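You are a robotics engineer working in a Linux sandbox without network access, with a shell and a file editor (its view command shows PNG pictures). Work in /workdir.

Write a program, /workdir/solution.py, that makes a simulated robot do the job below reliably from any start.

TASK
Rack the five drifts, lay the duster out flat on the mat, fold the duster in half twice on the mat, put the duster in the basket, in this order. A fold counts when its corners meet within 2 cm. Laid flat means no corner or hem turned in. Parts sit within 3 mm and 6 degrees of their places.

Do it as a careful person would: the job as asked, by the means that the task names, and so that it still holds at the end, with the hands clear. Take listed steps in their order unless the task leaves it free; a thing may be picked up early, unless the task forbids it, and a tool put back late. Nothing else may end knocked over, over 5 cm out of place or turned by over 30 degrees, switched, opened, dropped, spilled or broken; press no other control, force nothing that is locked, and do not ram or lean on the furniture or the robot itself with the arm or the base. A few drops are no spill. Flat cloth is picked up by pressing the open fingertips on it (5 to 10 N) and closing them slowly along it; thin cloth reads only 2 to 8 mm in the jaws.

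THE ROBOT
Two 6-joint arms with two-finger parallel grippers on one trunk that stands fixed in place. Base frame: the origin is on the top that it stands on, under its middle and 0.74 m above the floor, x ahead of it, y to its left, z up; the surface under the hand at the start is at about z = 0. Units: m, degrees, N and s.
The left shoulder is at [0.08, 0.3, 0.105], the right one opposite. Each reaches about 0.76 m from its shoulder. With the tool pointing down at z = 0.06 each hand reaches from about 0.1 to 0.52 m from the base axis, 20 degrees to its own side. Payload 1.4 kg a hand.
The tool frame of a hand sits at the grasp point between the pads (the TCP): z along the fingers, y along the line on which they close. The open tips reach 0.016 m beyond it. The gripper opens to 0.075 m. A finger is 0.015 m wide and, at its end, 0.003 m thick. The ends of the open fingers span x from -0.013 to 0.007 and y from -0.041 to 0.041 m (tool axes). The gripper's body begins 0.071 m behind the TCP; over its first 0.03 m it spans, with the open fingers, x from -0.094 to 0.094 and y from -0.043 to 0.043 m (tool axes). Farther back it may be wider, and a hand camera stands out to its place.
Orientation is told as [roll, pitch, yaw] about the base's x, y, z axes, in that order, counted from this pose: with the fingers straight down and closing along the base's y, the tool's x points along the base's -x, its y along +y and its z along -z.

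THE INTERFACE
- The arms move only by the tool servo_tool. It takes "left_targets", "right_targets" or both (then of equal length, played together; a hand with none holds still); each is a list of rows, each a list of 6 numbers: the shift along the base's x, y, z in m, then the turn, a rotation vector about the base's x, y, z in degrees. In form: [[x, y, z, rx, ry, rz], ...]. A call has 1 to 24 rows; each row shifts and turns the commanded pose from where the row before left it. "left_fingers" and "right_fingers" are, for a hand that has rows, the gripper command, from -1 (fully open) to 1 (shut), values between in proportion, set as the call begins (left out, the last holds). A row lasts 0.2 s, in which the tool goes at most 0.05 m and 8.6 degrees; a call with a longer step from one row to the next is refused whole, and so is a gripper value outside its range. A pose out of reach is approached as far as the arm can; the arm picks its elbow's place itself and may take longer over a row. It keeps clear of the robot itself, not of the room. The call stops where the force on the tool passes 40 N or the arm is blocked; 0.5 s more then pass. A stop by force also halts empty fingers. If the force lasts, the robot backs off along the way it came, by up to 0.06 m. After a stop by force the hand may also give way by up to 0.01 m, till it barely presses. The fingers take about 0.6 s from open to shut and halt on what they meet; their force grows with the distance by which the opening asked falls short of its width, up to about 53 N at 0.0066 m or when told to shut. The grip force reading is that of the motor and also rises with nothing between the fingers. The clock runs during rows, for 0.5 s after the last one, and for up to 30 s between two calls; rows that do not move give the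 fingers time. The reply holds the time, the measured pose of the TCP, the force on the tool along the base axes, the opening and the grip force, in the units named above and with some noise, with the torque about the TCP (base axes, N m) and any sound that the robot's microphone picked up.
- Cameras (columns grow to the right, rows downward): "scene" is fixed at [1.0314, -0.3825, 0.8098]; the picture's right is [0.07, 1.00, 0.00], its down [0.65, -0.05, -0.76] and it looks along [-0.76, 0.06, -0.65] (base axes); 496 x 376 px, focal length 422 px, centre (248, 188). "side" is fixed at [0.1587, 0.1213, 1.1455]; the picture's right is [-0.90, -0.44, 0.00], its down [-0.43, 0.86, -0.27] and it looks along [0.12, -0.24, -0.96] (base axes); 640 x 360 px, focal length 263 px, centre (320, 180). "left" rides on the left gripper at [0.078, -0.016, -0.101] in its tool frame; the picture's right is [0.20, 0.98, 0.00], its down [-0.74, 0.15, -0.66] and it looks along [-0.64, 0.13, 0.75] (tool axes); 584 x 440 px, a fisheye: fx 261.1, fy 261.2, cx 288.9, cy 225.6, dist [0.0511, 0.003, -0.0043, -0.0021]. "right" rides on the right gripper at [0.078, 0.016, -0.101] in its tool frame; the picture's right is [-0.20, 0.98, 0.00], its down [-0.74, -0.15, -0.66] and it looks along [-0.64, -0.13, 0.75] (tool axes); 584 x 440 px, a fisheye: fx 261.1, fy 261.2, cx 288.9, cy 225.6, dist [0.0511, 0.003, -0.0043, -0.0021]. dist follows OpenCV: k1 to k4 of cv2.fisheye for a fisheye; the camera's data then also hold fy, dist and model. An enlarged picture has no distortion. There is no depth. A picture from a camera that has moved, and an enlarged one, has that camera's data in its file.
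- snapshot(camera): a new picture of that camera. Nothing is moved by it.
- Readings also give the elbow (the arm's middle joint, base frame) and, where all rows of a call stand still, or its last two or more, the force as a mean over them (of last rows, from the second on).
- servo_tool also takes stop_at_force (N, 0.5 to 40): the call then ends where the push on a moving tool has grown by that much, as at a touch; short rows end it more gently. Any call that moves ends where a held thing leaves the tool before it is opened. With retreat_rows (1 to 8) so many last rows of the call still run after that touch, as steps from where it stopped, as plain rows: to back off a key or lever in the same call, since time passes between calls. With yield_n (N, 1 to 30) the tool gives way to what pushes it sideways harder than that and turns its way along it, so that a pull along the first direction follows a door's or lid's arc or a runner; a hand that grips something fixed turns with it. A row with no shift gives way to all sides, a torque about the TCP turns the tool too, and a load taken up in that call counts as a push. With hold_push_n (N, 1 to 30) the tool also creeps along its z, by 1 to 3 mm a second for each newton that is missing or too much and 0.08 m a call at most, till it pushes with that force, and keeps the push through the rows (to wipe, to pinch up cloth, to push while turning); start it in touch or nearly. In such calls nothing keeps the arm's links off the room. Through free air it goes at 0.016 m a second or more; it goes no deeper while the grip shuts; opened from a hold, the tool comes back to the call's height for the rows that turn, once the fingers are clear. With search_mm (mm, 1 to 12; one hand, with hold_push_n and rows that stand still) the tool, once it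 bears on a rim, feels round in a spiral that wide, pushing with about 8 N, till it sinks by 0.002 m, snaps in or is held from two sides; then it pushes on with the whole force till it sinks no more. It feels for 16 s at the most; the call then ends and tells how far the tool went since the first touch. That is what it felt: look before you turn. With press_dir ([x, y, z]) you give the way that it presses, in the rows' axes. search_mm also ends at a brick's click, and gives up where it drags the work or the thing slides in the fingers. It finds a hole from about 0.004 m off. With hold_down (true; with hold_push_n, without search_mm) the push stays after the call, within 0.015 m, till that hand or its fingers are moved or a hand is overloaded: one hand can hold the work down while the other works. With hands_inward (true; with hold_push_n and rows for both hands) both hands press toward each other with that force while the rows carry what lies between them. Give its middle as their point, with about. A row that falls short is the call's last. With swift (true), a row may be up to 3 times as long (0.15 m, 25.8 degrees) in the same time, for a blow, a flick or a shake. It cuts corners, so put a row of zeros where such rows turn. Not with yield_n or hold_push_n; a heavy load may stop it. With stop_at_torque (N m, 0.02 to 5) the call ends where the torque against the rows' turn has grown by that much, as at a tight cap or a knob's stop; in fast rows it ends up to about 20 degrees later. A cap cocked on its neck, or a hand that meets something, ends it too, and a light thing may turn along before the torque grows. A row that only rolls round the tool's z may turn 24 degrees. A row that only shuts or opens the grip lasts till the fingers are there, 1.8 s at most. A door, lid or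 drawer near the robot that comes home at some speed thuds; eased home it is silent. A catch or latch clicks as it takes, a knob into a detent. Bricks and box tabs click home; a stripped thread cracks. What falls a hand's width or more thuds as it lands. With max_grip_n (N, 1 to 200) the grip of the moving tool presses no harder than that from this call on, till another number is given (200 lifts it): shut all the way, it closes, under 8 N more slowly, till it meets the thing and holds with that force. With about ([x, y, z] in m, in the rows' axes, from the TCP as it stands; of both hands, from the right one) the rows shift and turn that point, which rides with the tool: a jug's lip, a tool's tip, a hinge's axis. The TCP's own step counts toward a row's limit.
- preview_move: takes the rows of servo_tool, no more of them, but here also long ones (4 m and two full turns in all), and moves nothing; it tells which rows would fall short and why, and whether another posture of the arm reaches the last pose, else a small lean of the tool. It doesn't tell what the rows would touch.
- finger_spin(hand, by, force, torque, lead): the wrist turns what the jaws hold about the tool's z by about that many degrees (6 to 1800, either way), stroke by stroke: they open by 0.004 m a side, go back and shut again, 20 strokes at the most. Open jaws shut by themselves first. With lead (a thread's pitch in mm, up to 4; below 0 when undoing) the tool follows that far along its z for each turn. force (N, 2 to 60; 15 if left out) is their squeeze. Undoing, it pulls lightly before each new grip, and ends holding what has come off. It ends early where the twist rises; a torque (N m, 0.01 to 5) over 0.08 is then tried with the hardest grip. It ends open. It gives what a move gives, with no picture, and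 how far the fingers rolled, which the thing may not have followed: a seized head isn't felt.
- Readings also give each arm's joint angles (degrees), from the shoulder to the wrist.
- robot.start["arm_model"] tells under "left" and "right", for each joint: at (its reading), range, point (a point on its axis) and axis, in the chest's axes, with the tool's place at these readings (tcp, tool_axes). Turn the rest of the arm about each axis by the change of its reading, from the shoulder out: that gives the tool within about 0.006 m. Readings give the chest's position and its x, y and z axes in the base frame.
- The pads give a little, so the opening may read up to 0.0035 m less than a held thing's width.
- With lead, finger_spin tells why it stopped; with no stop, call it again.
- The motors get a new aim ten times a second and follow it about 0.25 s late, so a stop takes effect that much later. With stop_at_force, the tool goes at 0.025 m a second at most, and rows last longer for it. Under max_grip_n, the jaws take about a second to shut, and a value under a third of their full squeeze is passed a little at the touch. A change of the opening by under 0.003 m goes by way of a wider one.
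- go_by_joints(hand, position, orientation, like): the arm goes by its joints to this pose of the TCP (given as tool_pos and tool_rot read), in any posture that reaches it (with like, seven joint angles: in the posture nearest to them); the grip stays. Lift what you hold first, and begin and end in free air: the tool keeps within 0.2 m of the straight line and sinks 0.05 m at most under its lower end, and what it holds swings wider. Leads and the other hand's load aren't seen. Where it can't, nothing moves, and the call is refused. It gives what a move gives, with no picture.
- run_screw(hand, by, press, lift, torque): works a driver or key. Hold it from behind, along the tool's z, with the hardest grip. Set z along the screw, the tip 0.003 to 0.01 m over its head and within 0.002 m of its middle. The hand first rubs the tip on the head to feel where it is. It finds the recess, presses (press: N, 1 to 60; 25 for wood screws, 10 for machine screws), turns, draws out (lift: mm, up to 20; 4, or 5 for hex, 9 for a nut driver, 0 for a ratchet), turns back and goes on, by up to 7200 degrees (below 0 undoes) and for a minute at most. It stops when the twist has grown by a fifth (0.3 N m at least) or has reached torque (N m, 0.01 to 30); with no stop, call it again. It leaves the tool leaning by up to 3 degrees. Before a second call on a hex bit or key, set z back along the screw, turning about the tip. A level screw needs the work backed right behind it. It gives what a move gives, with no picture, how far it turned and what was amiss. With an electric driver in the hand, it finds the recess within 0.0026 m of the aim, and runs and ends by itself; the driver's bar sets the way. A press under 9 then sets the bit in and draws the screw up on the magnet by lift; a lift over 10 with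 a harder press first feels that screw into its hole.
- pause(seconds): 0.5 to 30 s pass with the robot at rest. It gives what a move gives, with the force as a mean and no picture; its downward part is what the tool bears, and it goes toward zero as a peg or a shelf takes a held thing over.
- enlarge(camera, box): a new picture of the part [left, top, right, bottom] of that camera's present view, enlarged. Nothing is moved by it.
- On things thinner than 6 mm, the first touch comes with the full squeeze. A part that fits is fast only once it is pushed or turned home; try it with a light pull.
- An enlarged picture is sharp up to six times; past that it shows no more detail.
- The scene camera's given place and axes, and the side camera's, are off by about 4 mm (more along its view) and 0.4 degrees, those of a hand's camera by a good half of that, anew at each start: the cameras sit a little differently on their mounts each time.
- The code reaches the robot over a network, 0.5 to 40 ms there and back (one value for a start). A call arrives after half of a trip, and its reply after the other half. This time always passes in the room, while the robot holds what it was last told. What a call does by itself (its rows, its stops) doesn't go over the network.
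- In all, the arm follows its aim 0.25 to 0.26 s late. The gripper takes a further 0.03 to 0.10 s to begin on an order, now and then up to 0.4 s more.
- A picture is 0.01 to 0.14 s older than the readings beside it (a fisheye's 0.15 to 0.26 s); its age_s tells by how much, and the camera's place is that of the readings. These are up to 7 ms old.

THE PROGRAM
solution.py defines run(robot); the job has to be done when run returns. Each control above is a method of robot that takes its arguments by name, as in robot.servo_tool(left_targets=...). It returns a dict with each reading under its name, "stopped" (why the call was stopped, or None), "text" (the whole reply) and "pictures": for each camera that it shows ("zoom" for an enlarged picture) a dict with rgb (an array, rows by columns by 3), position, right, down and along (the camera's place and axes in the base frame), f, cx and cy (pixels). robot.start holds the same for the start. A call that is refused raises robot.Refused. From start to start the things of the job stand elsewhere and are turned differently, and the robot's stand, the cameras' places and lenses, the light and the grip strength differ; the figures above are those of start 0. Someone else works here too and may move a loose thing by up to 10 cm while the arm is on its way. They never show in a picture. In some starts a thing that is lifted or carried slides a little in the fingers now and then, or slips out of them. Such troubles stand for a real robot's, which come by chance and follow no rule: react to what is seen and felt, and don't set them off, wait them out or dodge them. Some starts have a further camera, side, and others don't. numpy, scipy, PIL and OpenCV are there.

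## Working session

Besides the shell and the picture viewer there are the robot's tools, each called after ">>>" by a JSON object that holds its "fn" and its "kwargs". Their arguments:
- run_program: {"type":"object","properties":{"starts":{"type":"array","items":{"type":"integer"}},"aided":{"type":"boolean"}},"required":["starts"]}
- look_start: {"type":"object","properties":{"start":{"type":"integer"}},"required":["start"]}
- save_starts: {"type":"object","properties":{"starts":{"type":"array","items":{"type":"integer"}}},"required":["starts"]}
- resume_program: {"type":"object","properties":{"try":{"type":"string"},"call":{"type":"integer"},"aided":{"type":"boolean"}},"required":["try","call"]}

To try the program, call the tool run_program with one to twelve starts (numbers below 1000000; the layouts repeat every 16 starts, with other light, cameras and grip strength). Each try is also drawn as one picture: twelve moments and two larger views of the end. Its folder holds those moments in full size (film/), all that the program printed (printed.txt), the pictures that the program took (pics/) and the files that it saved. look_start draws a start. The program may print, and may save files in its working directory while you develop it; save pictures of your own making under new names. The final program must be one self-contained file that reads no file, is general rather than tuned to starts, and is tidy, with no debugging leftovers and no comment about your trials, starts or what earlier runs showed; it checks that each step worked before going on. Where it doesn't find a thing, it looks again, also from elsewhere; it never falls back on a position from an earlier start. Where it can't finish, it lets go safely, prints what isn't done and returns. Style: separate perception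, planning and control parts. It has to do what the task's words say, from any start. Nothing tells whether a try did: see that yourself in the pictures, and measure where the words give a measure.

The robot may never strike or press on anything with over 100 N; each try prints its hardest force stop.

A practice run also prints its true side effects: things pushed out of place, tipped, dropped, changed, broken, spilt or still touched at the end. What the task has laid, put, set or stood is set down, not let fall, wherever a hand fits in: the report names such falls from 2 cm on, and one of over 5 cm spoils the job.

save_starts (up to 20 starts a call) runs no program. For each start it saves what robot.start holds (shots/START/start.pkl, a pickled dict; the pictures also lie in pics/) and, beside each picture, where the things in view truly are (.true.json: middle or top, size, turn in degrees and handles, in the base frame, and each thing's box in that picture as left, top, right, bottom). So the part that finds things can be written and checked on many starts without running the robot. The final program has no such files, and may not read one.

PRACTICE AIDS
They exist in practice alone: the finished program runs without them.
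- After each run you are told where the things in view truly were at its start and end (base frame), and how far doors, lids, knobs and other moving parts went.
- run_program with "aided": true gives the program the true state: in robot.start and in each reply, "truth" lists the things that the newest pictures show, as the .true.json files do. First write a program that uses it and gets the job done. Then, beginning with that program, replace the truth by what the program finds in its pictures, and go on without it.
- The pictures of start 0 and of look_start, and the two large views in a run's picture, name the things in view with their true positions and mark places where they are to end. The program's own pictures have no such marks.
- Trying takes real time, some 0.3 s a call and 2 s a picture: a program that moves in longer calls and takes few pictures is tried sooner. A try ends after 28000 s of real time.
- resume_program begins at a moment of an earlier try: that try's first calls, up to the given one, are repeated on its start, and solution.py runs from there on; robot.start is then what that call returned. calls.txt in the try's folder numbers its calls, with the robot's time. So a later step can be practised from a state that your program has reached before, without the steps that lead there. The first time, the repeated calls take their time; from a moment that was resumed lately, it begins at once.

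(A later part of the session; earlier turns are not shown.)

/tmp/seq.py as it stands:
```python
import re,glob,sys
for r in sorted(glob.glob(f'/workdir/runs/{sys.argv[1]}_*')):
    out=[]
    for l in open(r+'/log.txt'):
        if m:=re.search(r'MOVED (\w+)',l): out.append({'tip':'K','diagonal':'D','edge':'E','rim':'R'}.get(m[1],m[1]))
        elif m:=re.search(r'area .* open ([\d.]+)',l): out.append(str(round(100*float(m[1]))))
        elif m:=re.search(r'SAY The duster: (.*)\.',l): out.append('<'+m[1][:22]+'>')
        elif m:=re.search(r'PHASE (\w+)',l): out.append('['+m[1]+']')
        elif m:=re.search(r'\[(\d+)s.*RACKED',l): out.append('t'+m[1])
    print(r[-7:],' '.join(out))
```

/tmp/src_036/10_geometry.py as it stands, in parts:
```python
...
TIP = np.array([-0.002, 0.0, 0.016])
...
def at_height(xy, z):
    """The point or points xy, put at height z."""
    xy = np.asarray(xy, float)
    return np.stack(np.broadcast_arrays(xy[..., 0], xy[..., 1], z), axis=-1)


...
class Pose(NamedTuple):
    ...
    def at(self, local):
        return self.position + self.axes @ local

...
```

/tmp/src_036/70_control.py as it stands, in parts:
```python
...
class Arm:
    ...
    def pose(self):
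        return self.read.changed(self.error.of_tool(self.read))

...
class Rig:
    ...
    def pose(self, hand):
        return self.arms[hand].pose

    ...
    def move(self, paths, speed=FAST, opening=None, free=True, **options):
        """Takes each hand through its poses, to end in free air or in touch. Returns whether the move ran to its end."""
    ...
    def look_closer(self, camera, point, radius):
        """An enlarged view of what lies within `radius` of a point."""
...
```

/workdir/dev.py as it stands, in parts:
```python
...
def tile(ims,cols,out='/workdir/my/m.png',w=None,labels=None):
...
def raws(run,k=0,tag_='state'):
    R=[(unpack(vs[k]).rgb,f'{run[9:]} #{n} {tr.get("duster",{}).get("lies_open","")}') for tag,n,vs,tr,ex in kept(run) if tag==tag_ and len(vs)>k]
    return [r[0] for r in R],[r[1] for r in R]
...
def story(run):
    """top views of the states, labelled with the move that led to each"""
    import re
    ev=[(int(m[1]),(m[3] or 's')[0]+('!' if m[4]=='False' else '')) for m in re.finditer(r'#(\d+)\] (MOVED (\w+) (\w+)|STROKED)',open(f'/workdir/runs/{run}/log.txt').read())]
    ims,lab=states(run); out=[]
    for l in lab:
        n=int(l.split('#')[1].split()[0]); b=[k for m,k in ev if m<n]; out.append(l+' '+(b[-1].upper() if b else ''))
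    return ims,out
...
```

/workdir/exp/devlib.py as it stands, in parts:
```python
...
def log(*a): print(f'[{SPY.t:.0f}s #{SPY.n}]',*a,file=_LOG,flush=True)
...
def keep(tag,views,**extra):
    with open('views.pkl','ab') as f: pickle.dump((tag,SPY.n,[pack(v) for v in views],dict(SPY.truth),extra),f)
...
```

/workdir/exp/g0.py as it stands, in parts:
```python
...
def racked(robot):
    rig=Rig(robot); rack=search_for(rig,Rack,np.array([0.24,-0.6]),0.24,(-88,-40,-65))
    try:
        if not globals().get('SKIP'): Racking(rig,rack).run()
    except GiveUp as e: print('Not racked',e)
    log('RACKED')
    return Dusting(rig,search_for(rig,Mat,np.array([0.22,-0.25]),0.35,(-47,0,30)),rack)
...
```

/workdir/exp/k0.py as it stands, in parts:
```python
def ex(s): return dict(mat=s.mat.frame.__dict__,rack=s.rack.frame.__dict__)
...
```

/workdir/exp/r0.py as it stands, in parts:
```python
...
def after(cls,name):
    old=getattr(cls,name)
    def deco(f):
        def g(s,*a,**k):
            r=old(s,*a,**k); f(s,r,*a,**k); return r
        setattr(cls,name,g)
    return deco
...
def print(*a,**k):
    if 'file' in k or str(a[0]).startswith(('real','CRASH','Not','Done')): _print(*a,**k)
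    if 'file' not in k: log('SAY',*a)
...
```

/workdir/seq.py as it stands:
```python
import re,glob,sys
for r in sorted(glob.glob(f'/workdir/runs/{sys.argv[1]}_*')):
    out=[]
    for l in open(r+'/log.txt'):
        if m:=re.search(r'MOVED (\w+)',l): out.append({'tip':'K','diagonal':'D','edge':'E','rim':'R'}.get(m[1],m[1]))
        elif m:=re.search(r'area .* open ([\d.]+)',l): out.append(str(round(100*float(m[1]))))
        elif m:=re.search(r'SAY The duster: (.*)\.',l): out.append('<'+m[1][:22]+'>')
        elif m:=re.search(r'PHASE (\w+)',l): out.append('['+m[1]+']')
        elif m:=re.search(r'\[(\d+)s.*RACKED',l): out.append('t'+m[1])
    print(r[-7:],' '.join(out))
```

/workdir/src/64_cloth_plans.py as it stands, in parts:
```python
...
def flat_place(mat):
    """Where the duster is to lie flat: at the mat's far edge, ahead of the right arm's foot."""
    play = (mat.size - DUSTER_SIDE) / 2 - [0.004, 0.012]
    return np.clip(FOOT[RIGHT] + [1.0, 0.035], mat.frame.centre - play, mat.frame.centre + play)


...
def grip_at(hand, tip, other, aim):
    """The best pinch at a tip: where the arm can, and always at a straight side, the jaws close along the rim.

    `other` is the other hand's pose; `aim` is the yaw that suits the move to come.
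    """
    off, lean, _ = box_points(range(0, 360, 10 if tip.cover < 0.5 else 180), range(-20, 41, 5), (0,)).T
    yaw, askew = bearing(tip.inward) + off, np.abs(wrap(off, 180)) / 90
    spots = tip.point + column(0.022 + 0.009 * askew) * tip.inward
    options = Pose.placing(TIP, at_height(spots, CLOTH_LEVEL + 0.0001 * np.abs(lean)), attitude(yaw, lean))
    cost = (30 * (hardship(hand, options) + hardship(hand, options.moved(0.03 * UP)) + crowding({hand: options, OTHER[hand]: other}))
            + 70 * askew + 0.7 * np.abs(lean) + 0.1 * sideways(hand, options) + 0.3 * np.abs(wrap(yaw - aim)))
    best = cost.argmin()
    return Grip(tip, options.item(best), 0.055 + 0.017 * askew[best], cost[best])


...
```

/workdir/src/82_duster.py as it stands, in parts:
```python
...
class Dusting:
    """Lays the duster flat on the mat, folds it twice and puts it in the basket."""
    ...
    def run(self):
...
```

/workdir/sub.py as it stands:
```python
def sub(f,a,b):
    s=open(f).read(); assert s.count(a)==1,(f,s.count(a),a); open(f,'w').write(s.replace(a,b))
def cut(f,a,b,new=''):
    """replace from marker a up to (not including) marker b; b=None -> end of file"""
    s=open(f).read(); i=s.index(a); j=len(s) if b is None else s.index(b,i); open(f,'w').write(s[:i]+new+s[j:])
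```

```bash
cd /workdir && python3 - <<'E'
from sub import *
f='src/64_cloth_plans.py'
sub(f,'''            + 70 * askew + 0.7 * np.abs(lean) + 0.1''','''            + 70 * askew + np.interp(np.abs(lean), (0, 20, 40), (0, 14, 100)) + 0.1''')
E
cat > exp/m0.py <<'E'
MOST_ATTEMPTS,MOST_MOVES=1,11
_sp=is_spread
def is_spread(o): log('SPREAD',_sp(o)); return False
_carry=Dusting.carry
def carry(s,*st):
    for i,x in enumerate(st):
        _carry(s,x)
        if KIND[0]=='edge':
            if i==0: keep('hang',[s.rig.look_closer('scene',at_height(flat_place(s.mat)+[0.25,0.03],0.2),0.22)],**ex(s))
Dusting.carry=carry
KIND=[None]
@after(Dusting,'next_move')
def _(s,move,*a): KIND[0]=move.kind
@after(Dusting,'release')
def _(s,r,hands):
    if KIND[0]=='edge':
        for h in hands: keep('tip',[s.rig.look_closer(h,at_height(s.rig.pose(h).at(TIP),0.01),0.07)],**ex(s))
def main(robot):
    D=racked(robot)
    try: D.run(); print('Done')
    except GiveUp as e: print('Not done',e)
E
./mk r0 g0 k0 m0 && timeout 500 python3 fake.py 3 SKIP=1 | tail -5; sed -i "s/elif m:=re.search(r'PHASE/elif 'SPREAD True' in l: out.append('*')\n        elif m:=re.search(r'PHASE/" seq.py
```

```text
Not done the duster would not lie flat
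real 16 cpu 16
```

>>> {"fn": "run_program", "kwargs": {"starts": [84,85,86,87,88,89,90,91,92,93], "aided": true}}

```text
start 84: the program ran to its end; ended at 487 s after 404 calls; force stops 1, the hardest at 40 N; side effects: duster on the floor; picture: runs/037_start84/film.png
truly, at the start (base frame, m): red bearing drift middle [0.337, -0.773, 0.025], turned 100.0 degrees; purple bearing drift middle [0.346, -0.63, 0.025], turned 178.0 degrees; blue bearing drift middle [0.218, -0.753, 0.025], turned -60.0 degrees; green bearing drift middle [0.292, -0.538, 0.025], turned 98.0 degrees; orange bearing drift middle [0.405, -0.636, 0.025], turned 157.0 degrees; duster middle [0.253, -0.253, 0.022], its own corners [[0.199, -0.311, 0.004], [0.143, -0.248, 0.004], [0.315, -0.22, 0.004], [0.318, -0.32, 0.008]], 25% lying open; mat top [0.22, -0.3, 0.003], turned 90.0 degrees; cloth basket top [0.266, 0.083, 0.004], turned 102.0 degrees; clipboard middle [-0.105, -0.72, 0.009], turned 176.0 degrees; basket middle [0.266, 0.083, 0.02], turned 102.0 degrees
truly, at the end (base frame, m): red bearing drift middle [0.227, -0.683, 0.033], turned 95.0 degrees; purple bearing drift middle [0.227, -0.635, 0.033], turned -10.0 degrees; blue bearing drift middle [0.227, -0.587, 0.033], turned -49.0 degrees; green bearing drift middle [0.175, -0.663, 0.033], turned 136.0 degrees; orange bearing drift middle [0.175, -0.607, 0.033], turned 87.0 degrees; duster middle [0.553, -0.23, -0.73], its own corners [[0.441, -0.395, -0.737], [0.632, -0.349, -0.739], [0.654, -0.063, -0.738], [0.633, -0.159, -0.733]], 43% lying open; mat top [0.22, -0.3, 0.003], turned 90.0 degrees; cloth basket top [0.266, 0.083, 0.004], turned 102.0 degrees; basket middle [0.266, 0.083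, 0.02], turned 102.0 degrees
Not done the duster was not found
real 621 cpu 39

start 85: the program ran to its end; ended at 546 s after 365 calls; force stops 0; side effects: none; picture: runs/037_start85/film.png
truly, at the start (base frame, m): red bearing drift middle [0.303, -0.796, 0.025], turned 114.0 degrees; purple bearing drift middle [0.31, -0.596, 0.025], turned 24.0 degrees; blue bearing drift middle [0.359, -0.728, 0.025], turned 174.0 degrees; green bearing drift middle [0.236, -0.771, 0.025], turned -70.0 degrees; orange bearing drift middle [0.414, -0.582, 0.025], turned -89.0 degrees; duster middle [0.223, -0.235, 0.024], its own corners [[0.18, -0.305, 0.004], [0.126, -0.223, 0.006], [0.292, -0.244, 0.032], [0.317, -0.277, 0.02]], 20% lying open; mat top [0.22, -0.3, 0.003], turned 90.0 degrees; cloth basket top [0.271, 0.073, 0.004], turned 88.0 degrees; basket middle [0.271, 0.073, 0.02], turned 88.0 degrees
truly, at the end (base frame, m): red bearing drift middle [0.227, -0.683, 0.033], turned 107.0 degrees; purple bearing drift middle [0.227, -0.635, 0.033], turned 12.0 degrees; blue bearing drift middle [0.227, -0.587, 0.033], turned 164.0 degrees; green bearing drift middle [0.175, -0.663, 0.033], turned -69.0 degrees; orange bearing drift middle [0.175, -0.607, 0.033], turned -117.0 degrees; duster middle [0.26, -0.232, 0.009], its own corners [[0.213, -0.294, 0.006], [0.239, -0.128, 0.016], [0.265, -0.341, 0.008], [0.329, -0.413, 0.008]], 49% lying open; mat top [0.22, -0.3, 0.003], turned 90.0 degrees; cloth basket top [0.271, 0.073, 0.004], turned 88.0 degrees; basket middle [0.271, 0.073, 0.02], turned 88.0 degrees
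Not done the duster would not lie flat
real 729 cpu 35

start 86: the program ran to its end; ended at 603 s after 401 calls; force stops 1, the hardest at 40 N; side effects: none; picture: runs/037_start86/film.png
truly, at the start (base frame, m): red bearing drift middle [0.347, -0.655, 0.025], turned -113.0 degrees; purple bearing drift middle [0.392, -0.455, 0.025], turned -76.0 degrees; blue bearing drift middle [0.327, -0.498, 0.025], turned 173.0 degrees; green bearing drift middle [0.408, -0.546, 0.025], turned 87.0 degrees; orange bearing drift middle [0.295, -0.696, 0.025], turned -63.0 degrees; duster middle [0.183, -0.155, 0.027], its own corners [[0.144, -0.205, 0.004], [0.087, -0.149, 0.005], [0.217, -0.168, 0.067], [0.267, -0.205, 0.004]], 19% lying open; mat top [0.22, -0.2, 0.003], turned 90.0 degrees; cloth basket top [0.261, 0.221, 0.004], turned 83.0 degrees; basket middle [0.261, 0.221, 0.02], turned 83.0 degrees; clipboard middle [-0.105, -0.62, 0.009], turned 176.0 degrees
truly, at the end (base frame, m): red bearing drift middle [0.227, -0.583, 0.033], turned -121.0 degrees; purple bearing drift middle [0.227, -0.535, 0.033], turned -102.0 degrees; blue bearing drift middle [0.227, -0.487, 0.033], turned 164.0 degrees; green bearing drift middle [0.175, -0.563, 0.033], turned 62.0 degrees; orange bearing drift middle [0.175, -0.507, 0.033], turned -46.0 degrees; duster middle [0.293, -0.217, 0.011], its own corners [[0.292, -0.394, 0.004], [0.32, -0.287, 0.013], [0.229, -0.012, 0.012], [0.306, -0.296, 0.013]], 35% lying open; mat top [0.22, -0.2, 0.003], turned 90.0 degrees; cloth basket top [0.261, 0.221, 0.004], turned 83.0 degrees; basket middle [0.261, 0.221, 0.02], turned 83.0 degrees
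Not done the duster would not lie flat
real 808 cpu 42

start 87: the program ran to its end; ended at 661 s after 471 calls; force stops 0; side effects: none; picture: runs/037_start87/film.png
truly, at the start (base frame, m): red bearing drift middle [0.347, -0.56, 0.025], turned 130.0 degrees; purple bearing drift middle [0.372, -0.752, 0.025], turned -35.0 degrees; blue bearing drift middle [0.418, -0.669, 0.025], turned 62.0 degrees; green bearing drift middle [0.333, -0.615, 0.025], turned 160.0 degrees; orange bearing drift middle [0.417, -0.615, 0.025], turned -80.0 degrees; duster middle [0.264, -0.302, 0.027], its own corners [[0.213, -0.345, 0.004], [0.167, -0.27, 0.004], [0.298, -0.322, 0.059], [0.32, -0.386, 0.004]], 19% lying open; mat top [0.22, -0.3, 0.003], turned 90.0 degrees; cloth basket top [0.292, 0.094, 0.004], turned 69.0 degrees; basket middle [0.292, 0.094, 0.02], turned 69.0 degrees; clipboard middle [-0.105, -0.72, 0.009], turned 176.0 degrees
truly, at the end (base frame, m): red bearing drift middle [0.227, -0.683, 0.033], turned 177.0 degrees; purple bearing drift middle [0.227, -0.635, 0.033], turned -38.0 degrees; blue bearing drift middle [0.227, -0.587, 0.033], turned 46.0 degrees; green bearing drift middle [0.175, -0.663, 0.033], turned 142.0 degrees; orange bearing drift middle [0.175, -0.607, 0.033], turned -114.0 degrees; duster middle [0.295, -0.336, 0.013], its own corners [[0.23, -0.11, 0.004], [0.307, -0.373, 0.01], [0.399, -0.517, 0.004], [0.32, -0.398, 0.006]], 38% lying open; mat top [0.22, -0.3, 0.003], turned 90.0 degrees; cloth basket top [0.285, 0.125, 0.004], turned 67.0 degrees; basket middle [0.285, 0.125, 0.02], turned 67.0 degrees
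Not done the duster would not lie flat
real 875 cpu 51

start 88: the program ran to its end; ended at 598 s after 404 calls; force stops 2, the hardest at 42 N; side effects: none; picture: runs/037_start88/film.png
truly, at the start (base frame, m): red bearing drift middle [0.335, -0.569, 0.025], turned -78.0 degrees; purple bearing drift middle [0.354, -0.695, 0.025], turned -18.0 degrees; blue bearing drift middle [0.277, -0.449, 0.028], turned -157.0 degrees; green bearing drift middle [0.41, -0.701, 0.025], turned 49.0 degrees; orange bearing drift middle [0.33, -0.614, 0.025], turned -172.0 degrees; duster middle [0.234, -0.252, 0.028], its own corners [[0.201, -0.309, 0.004], [0.139, -0.246, 0.004], [0.286, -0.221, 0.004], [0.314, -0.307, 0.004]], 20% lying open; mat top [0.22, -0.3, 0.003], turned 90.0 degrees; cloth basket top [0.259, 0.119, 0.004], turned 99.0 degrees; basket middle [0.259, 0.119, 0.02], turned 99.0 degrees; clipboard middle [-0.105, -0.72, 0.009], turned 176.0 degrees
truly, at the end (base frame, m): red bearing drift middle [0.227, -0.683, 0.033], turned -177.0 degrees; purple bearing drift middle [0.227, -0.635, 0.033], turned -33.0 degrees; blue bearing drift middle [0.227, -0.587, 0.033], turned 174.0 degrees; green bearing drift middle [0.175, -0.663, 0.033], turned 24.0 degrees; orange bearing drift middle [0.175, -0.607, 0.033], turned 168.0 degrees; duster middle [0.263, -0.27, 0.006], its own corners [[0.133, -0.406, 0.004], [0.401, -0.425, 0.004], [0.421, -0.115, 0.005], [0.112, -0.127, 0.011]], 89% lying open; mat top [0.22, -0.3, 0.003], turned 90.0 degrees; cloth basket top [0.259, 0.119, 0.004], turned 99.0 degrees; basket middle [0.259, 0.119, 0.02], turned 99.0 degrees; clipboard middle [-0.105, -0.72, 0.009], turned 176.0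 degrees
Not done the duster would not lie flat
real 785 cpu 41

start 89: the program ran to its end; ended at 538 s after 388 calls; force stops 0; side effects: duster is still touched; picture: runs/037_start89/film.png
truly, at the start (base frame, m): red bearing drift middle [0.321, -0.608, 0.025], turned 85.0 degrees; purple bearing drift middle [0.447, -0.515, 0.025], turned -67.0 degrees; blue bearing drift middle [0.366, -0.578, 0.025], turned 33.0 degrees; green bearing drift middle [0.379, -0.647, 0.025], turned 105.0 degrees; orange bearing drift middle [0.342, -0.735, 0.025], turned 169.0 degrees; duster middle [0.233, -0.328, 0.027], its own corners [[0.194, -0.378, 0.004], [0.131, -0.325, 0.004], [0.254, -0.334, 0.063], [0.293, -0.399, 0.008]], 20% lying open; mat top [0.22, -0.3, 0.003], turned 90.0 degrees; cloth basket top [0.21, 0.082, 0.004], turned 98.0 degrees; clipboard middle [-0.105, -0.72, 0.009], turned 176.0 degrees; basket middle [0.21, 0.082, 0.02], turned 98.0 degrees
truly, at the end (base frame, m): red bearing drift middle [0.227, -0.683, 0.033], turned 135.0 degrees; purple bearing drift middle [0.227, -0.635, 0.033], turned -95.0 degrees; blue bearing drift middle [0.227, -0.587, 0.033], turned 18.0 degrees; green bearing drift middle [0.175, -0.663, 0.033], turned 86.0 degrees; orange bearing drift middle [0.175, -0.607, 0.033], turned 168.0 degrees; duster middle [0.282, -0.258, 0.011], its own corners [[0.102, -0.194, 0.012], [0.371, -0.162, 0.004], [0.342, -0.4, 0.034], [0.334, -0.193, 0.007]], 41% lying open; mat top [0.22, -0.3, 0.003], turned 90.0 degrees; cloth basket top [0.21, 0.082, 0.004], turned 98.0 degrees; basket middle [0.21, 0.082, 0.02], turned 98.0 degrees
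Not done the duster would not lie flat
real 741 cpu 41

start 90: the program ran to its end; ended at 555 s after 378 calls; force stops 0; side effects: none; picture: runs/037_start90/film.png
truly, at the start (base frame, m): red bearing drift middle [0.448, -0.59, 0.025], turned -13.0 degrees; purple bearing drift middle [0.331, -0.599, 0.025], turned 35.0 degrees; blue bearing drift middle [0.282, -0.725, 0.025], turned -172.0 degrees; green bearing drift middle [0.322, -0.54, 0.025], turned 99.0 degrees; orange bearing drift middle [0.421, -0.654, 0.025], turned 47.0 degrees; duster middle [0.21, -0.313, 0.023], its own corners [[0.149, -0.327, 0.005], [0.118, -0.255, 0.009], [0.226, -0.354, 0.048], [0.298, -0.379, 0.004]], 23% lying open; mat top [0.22, -0.3, 0.003], turned 90.0 degrees; cloth basket top [0.304, 0.116, 0.004], turned 77.0 degrees; basket middle [0.304, 0.116, 0.02], turned 77.0 degrees; clipboard middle [-0.105, -0.72, 0.009], turned 176.0 degrees
truly, at the end (base frame, m): red bearing drift middle [0.227, -0.683, 0.033], turned -42.0 degrees; purple bearing drift middle [0.227, -0.635, 0.033], turned 20.0 degrees; blue bearing drift middle [0.227, -0.587, 0.033], turned -173.0 degrees; green bearing drift middle [0.175, -0.663, 0.033], turned 63.0 degrees; orange bearing drift middle [0.175, -0.607, 0.033], turned 28.0 degrees; duster middle [0.252, -0.256, 0.016], its own corners [[0.324, -0.163, 0.004], [0.124, -0.147, 0.009], [0.257, -0.182, 0.004], [0.383, -0.424, 0.011]], 32% lying open; mat top [0.22, -0.3, 0.003], turned 90.0 degrees; cloth basket top [0.304, 0.116, 0.004], turned 77.0 degrees; basket middle [0.304, 0.116, 0.02], turned 77.0 degrees
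Not done the duster would not lie flat
real 756 cpu 37

start 91: the program ran to its end; ended at 586 s after 413 calls; force stops 0; side effects: none; picture: runs/037_start91/film.png
truly, at the start (base frame, m): red bearing drift middle [0.42, -0.56, 0.025], turned -47.0 degrees; purple bearing drift middle [0.298, -0.74, 0.025], turned -6.0 degrees; blue bearing drift middle [0.316, -0.566, 0.025], turned -155.0 degrees; green bearing drift middle [0.371, -0.598, 0.025], turned 57.0 degrees; orange bearing drift middle [0.255, -0.798, 0.025], turned 53.0 degrees; duster middle [0.265, -0.317, 0.025], its own corners [[0.241, -0.38, 0.004], [0.163, -0.333, 0.006], [0.313, -0.314, 0.06], [0.337, -0.383, 0.004]], 21% lying open; mat top [0.22, -0.3, 0.003], turned 90.0 degrees; cloth basket top [0.289, 0.095, 0.004], turned 95.0 degrees; clipboard middle [-0.105, -0.72, 0.009], turned 176.0 degrees; basket middle [0.289, 0.095, 0.02], turned 95.0 degrees
truly, at the end (base frame, m): red bearing drift middle [0.227, -0.683, 0.033], turned -152.0 degrees; purple bearing drift middle [0.227, -0.635, 0.033], turned -12.0 degrees; blue bearing drift middle [0.227, -0.587, 0.033], turned -165.0 degrees; green bearing drift middle [0.175, -0.663, 0.033], turned 28.0 degrees; orange bearing drift middle [0.175, -0.607, 0.033], turned 54.0 degrees; duster middle [0.268, -0.272, 0.02], its own corners [[0.285, -0.239, 0.021], [0.397, -0.435, 0.007], [0.309, -0.24, 0.004], [0.124, -0.143, 0.009]], 25% lying open; mat top [0.22, -0.3, 0.003], turned 90.0 degrees; cloth basket top [0.289, 0.095, 0.004], turned 95.0 degrees; basket middle [0.289, 0.095, 0.02], turned 95.0 degrees
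Not done the duster would not lie flat
real 749 cpu 40

start 92: the program ran to its end; ended at 561 s after 389 calls; force stops 1, the hardest at 40 N; side effects: none; picture: runs/037_start92/film.png
truly, at the start (base frame, m): red bearing drift middle [0.376, -0.644, 0.025], turned -73.0 degrees; purple bearing drift middle [0.321, -0.573, 0.025], turned -1.0 degrees; blue bearing drift middle [0.424, -0.529, 0.025], turned 56.0 degrees; green bearing drift middle [0.321, -0.679, 0.025], turned -110.0 degrees; orange bearing drift middle [0.365, -0.491, 0.025], turned -39.0 degrees; duster middle [0.256, -0.183, 0.028], its own corners [[0.224, -0.23, 0.004], [0.162, -0.176, 0.007], [0.288, -0.205, 0.061], [0.322, -0.246, 0.004]], 18% lying open; cloth basket top [0.308, 0.207, 0.004], turned 91.0 degrees; basket middle [0.308, 0.207, 0.02], turned 91.0 degrees; clipboard middle [-0.105, -0.62, 0.009], turned 176.0 degrees
truly, at the end (base frame, m): red bearing drift middle [0.227, -0.583, 0.033], turned -82.0 degrees; purple bearing drift middle [0.227, -0.535, 0.033], turned -6.0 degrees; blue bearing drift middle [0.227, -0.487, 0.033], turned 52.0 degrees; green bearing drift middle [0.175, -0.563, 0.033], turned -119.0 degrees; orange bearing drift middle [0.175, -0.507, 0.033], turned -70.0 degrees; duster middle [0.284, -0.251, 0.011], its own corners [[0.355, -0.162, 0.004], [0.103, -0.137, 0.005], [0.412, -0.149, 0.004], [0.373, -0.449, 0.014]], 53% lying open; mat top [0.22, -0.2, 0.003], turned 90.0 degrees; cloth basket top [0.308, 0.207, 0.004], turned 91.0 degrees; basket middle [0.308, 0.207, 0.02], turned 91.0 degrees
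Not done the duster would not lie flat
real 723 cpu 41

start 93: the program ran to its end; ended at 667 s after 563 calls; force stops 0; side effects: duster on the floor; picture: runs/037_start93/film.png
truly, at the start (base frame, m): red bearing drift middle [0.354, -0.624, 0.025], turned 160.0 degrees; purple bearing drift middle [0.26, -0.84, 0.025], turned 168.0 degrees; blue bearing drift middle [0.406, -0.551, 0.025], turned -128.0 degrees; green bearing drift middle [0.391, -0.76, 0.025], turned 11.0 degrees; orange bearing drift middle [0.344, -0.836, 0.025], turned -136.0 degrees; duster middle [0.3, -0.301, 0.023], its own corners [[0.257, -0.351, 0.004], [0.2, -0.288, 0.007], [0.382, -0.311, 0.004], [0.365, -0.356, 0.006]], 21% lying open; mat top [0.22, -0.3, 0.003], turned 90.0 degrees; cloth basket top [0.285, 0.118, 0.004], turned 52.0 degrees; basket middle [0.285, 0.118, 0.02], turned 52.0 degrees
truly, at the end (base frame, m): red bearing drift middle [0.227, -0.683, 0.033], turned 147.0 degrees; purple bearing drift middle [0.227, -0.635, 0.033], turned -172.0 degrees; blue bearing drift middle [0.227, -0.587, 0.033], turned -148.0 degrees; green bearing drift middle [0.175, -0.663, 0.033], turned -6.0 degrees; orange bearing drift middle [0.175, -0.607, 0.033], turned -144.0 degrees; duster middle [0.488, -0.383, -0.725], its own corners [[0.565, -0.216, -0.739], [0.487, -0.489, -0.712], [0.496, -0.463, -0.734], [0.396, -0.314, -0.738]], 35% lying open; mat top [0.22, -0.3, 0.003], turned 90.0 degrees; cloth basket top [0.285, 0.118, 0.004], turned 52.0 degrees; basket middle [0.285, 0.118, 0.02], turned 52.0 degrees
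Not done the duster was not found
real 802 cpu 59
```

```bash
cd /workdir; python3 seq.py 037
```

```text
start84 t275 [flatten] 25 K 27 K 42 D 41 E 82 E <the move was cut short>
start85 t134 [flatten] 20 K <the move was cut short> 32 K 33 K 41 K 48 D 47 E <the way was blocked> 47 E <the way was blocked> 47 K 35 D 26 K 38 K
start86 t141 [flatten] 19 K <the move was cut short> 22 K 36 K 50 D 48 E <the move was cut short> 37 E 54 K 35 D 42 E <the way was blocked> 42 E <the hand did not get d> 42 K
start87 t172 [flatten] 19 K 35 K 35 K 38 D 35 E 83 E 90 E <the move was cut short> 59 K 47 D 40 E <the move was cut short> 27 K
start88 t138 [flatten] 20 K 29 K 31 D 39 E <the way was blocked> 39 E <the way was blocked> 39 K 44 K 47 D 35 E 71 E 78 E
start89 t145 [flatten] 20 K 27 K 41 D 34 K 47 D 43 E 78 E <the way was blocked> 78 E 81 E 71 D 41 E <the hand did not get d>
start90 t127 [flatten] 23 K 41 K 44 D 44 E <the move was cut short> 21 K 34 K 37 K 51 D 33 K 32 K 32 D
start91 t181 [flatten] 21 K 31 K 43 D 51 E <the way was blocked> 51 E <the way was blocked> 51 K 42 D 46 E 41 K 41 K 36 D
start92 t146 [flatten] 18 K 37 K 52 D 41 E <the way was blocked> 41 E <the way was blocked> 41 K 46 D 43 E 83 E 78 K 43 D
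start93 t375 [flatten] 21 K 34 K 43 D 41 E 77 E 86 E <the move was cut short>
```

```bash
cd /workdir && for r in runs/037*; do echo ${r: -2}; sed -n '/RACKED/,$p' $r/log.txt | grep -E "txt|STOPPED" | sed -e 's/out of reach, approached as far as the arm can: row [0-9]*//' -e 's/ 0.0,//g' -e 's/\.[0-9]\([],]\)/\1/g' | cut -c1-190 | head -5; done; python3 - <<'E'
from dev import *
I=[];L=[]
for r in (84,87,88,89,92,93):
    i,l=story(f'037_start{r}')
    for k in range(len(l)):
        if l[k].endswith('E') and (k==0 or l[k].split()[2]!=l[k-1].split()[2]): I+=[i[k-1],i[k]] if not l[k-1] in L else [i[k]]; L+=[l[k-1],l[k]] if not l[k-1] in L else [l[k]]
tile(I,8,w=230,labels=L)
E
```

```text
84
[457s #372]   txt: left hand  (row 22: the arm is stretched; short by 0.006 m and 2.0 degrees) [45, 45, 19, 47, 120, 45] [-6, 15, 45, 66, 86, -37]
[458s #373]   txt: left hand  (row 1: the arm is stretched; short by 0.015 m and 2.0 degrees) [45, 44, 17, 46, 120, 45] [-6, 12, 50, 65, 85, -38]
85
[169s #156]   txt: right hand  (row 8: the arm would meet the robot's body; short by 0.005 m and 8.0 degrees) [40, -2, 71, 67, 55, 55] [20, -32, 142, 53, 124, -20]
[372s #263]   txt: right hand  (row 15: the arm would meet the robot's body; short by 0.014 m and 2.0 degrees) [57, 52, 41, 55, 77, -17] [99, -13, 132, 75, 105, -35]
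[393s #273]   txt: right hand  (row 16: the arm would meet the robot's body; short by 0.006 m and 1.0 degrees) [58, 51, 43, 55, 78, -16] [93, -16, 132, 75, 101, -35]
86
[179s #163]   txt: right hand  (row 4: the arm would meet the robot's body; short by 0.005 m and 8.0 degrees) [24, -8, 74, 80, 45, 39] [59, -36, 137, 61, 115, -16]
[342s #257]   txt: right hand  (row 13: joint 4 at its end (1 is at the shoulder); short by 0.006 m and 2.0 degrees) [57, 30, 62, 34, 100, -18] [92, -46, 128, 86, 125, -64]
[345s #258]   txt: right hand  (row 9: the arm would meet the robot's body; short by 0.006 m and 4.0 degrees) [60, 37, 50, 41, 101, -18] [101, -11, 141, 85, 133, -15]
[370s #269]   STOPPED: stopped in row 16 (right hand): the force on the tool passed its limit at 40 N (the readings are from after the stop); the commanded pose is now the measured one
[515s #355]   txt: right hand  (row 19: the arm would meet the robot's body; short by 0.013 m and 0.0 degrees) [60, 45, 56, 47, 79, -19] [98, -7, 127, 69, 104, -45]
87
[467s #359]   STOPPED: stopped in row 13 (left hand): the arm was blocked (forearm on something outside); the commanded pose is now the measured one
[467s #359]   txt: the left forearm leant on something, up to 19 N
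[473s #360]   txt: the left forearm leant on something, up to 8 N
[607s #439]   txt: right hand  (row 9: the arm would meet the robot's body; short by 0.006 m and 8.0 degrees) [53, 41, 39, 46, 96, 10] [23, -50, 133, 56, 98, -11]
88
[283s #220]   STOPPED: stopped in row 8 (right hand): the force on the tool passed its limit at 40 N (the readings are from after the stop); the commanded pose is now the measured one
[323s #234]   STOPPED: stopped in row 18 (left hand): the force on the tool passed its limit at 42 N (the readings are from after the stop) (hand on the other arm); the commanded pose is now
89
[405s #296]   txt: right hand  (row 19: the arm would meet the robot's body; short by 0.012 m and 0.0 degrees) [53, 51, 43, 53, 81, -13] [36, -19, 134, 72, 78, 58]
[534s #385]   txt: right hand  (row 1: the arm would meet the robot's body; short by 0.012 m and 1.0 degrees) [59, 52, 47, 51, 79, -19] [96, -11, 135, 69, 107, -48]
[537s #387]   txt: right hand  (row 2: the arm would meet the robot's body; short by 0.004 m and 1.0 degrees) [59, 52, 52, 46, 79, -19] [96, -9, 138, 62, 107, -49]
[538s #388]   txt: right hand  (row 3: the arm would meet the robot's body; short by 0.005 m and 0.0 degrees) [59, 51, 54, 44, 79, -19] [96, -9, 138, 61, 107, -49]
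90
[280s #213]   txt: right hand  (row 21: joint 4 at its end (1 is at the shoulder); short by 0.006 m and 4.0 degrees) [57, 38, 45, 48, 96, -0] [49, -46, 127, 79, 99, -48]
91
[316s #257]   txt: right hand  (row 17: the arm would meet the robot's body; short by 0.003 m and 0.0 degrees) [56, 51, 44, 54, 78, -18] [94, -12, 132, 75, 104, -48]
[337s #267]   txt: right hand  (row 17: the arm would meet the robot's body; short by 0.005 m and 0.0 degrees) [57, 49, 49, 52, 79, -18] [90, -14, 133, 74, 101, -49]
92
[285s #228]   txt: right hand  (row 17: the arm would meet the robot's body; short by 0.012 m and 0.0 degrees) [58, 58, 33, 65, 70, -30] [102, -16, 133, 74, 101, -50]
[311s #239]   txt: right hand  (row 20: the arm would meet the robot's body; short by 0.011 m and 0.0 degrees) [58, 55, 40, 62, 71, -30] [100, -16, 133, 74, 101, -48]
[431s #309]   STOPPED: stopped in row 1 (right hand): the force on the tool passed its limit at 40 N (the readings are from after the stop); the commanded pose is now the measured one
[438s #315]   txt: left hand  (row 17: joint 4 at its end (1 is at the shoulder); short by 0.009 m and 2.0 degrees) [19, -4, 69, 86, 43, 35] [-45, -42, 113, 76, 74, 106]
93
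[638s #531]   txt: left hand  (row 22: the arm is stretched; short by 0.009 m and 4.0 degrees) [49, 47, 17, 40, 118, 9] [-4, 5, 59, 56, 88, -21]
[639s #532]   txt: left hand  (row 1: the arm is stretched; short by 0.017 m and 3.0 degrees) [49, 48, 16, 41, 118, 9] [-4, -1, 71, 52, 87, -21]
```

View /workdir/my/m.png

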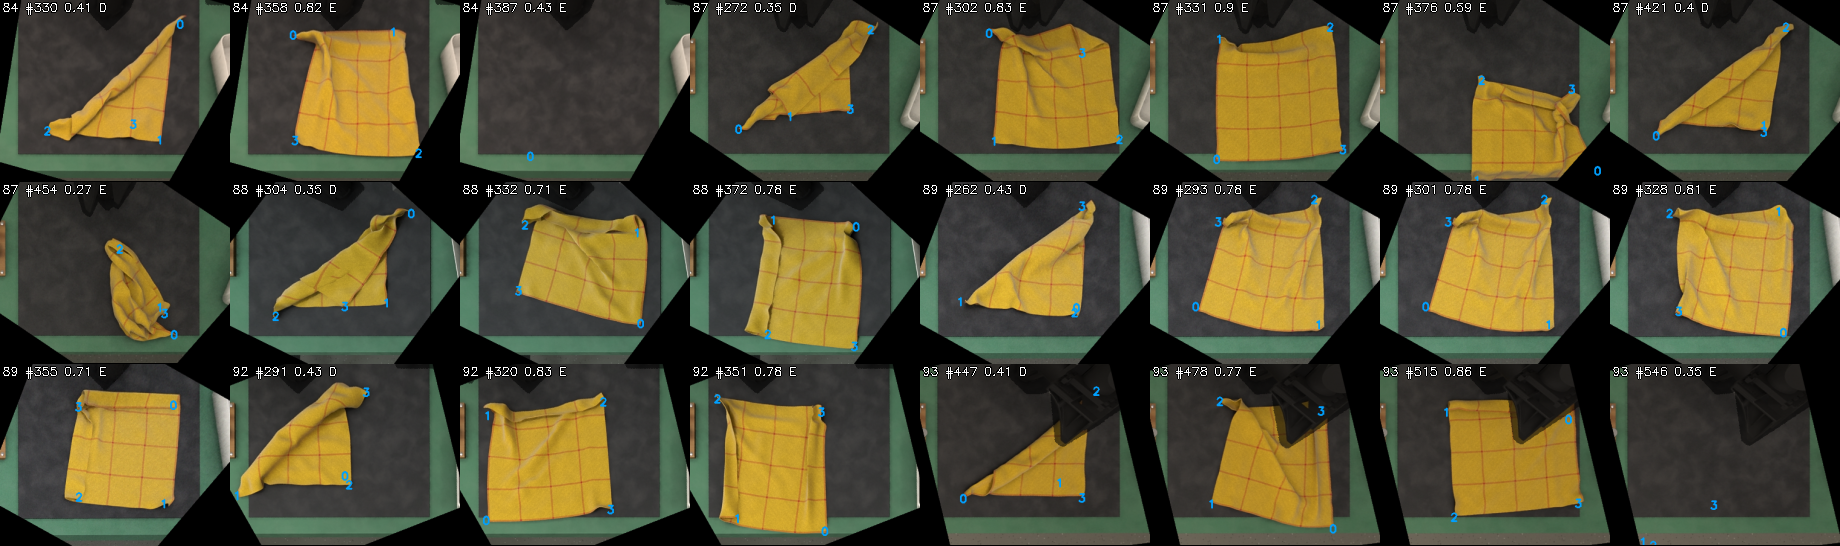

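```bash
cd /workdir; python3 - <<'E'
from dev import *
I=[];L=[]
for r in (84,87,88,89,92,93):
    i,l=raws(f'037_start{r}',0,'hang'); I+=i;L+=l
tile(I,5,w=340,labels=L)
E
```

```text
(no output)
```

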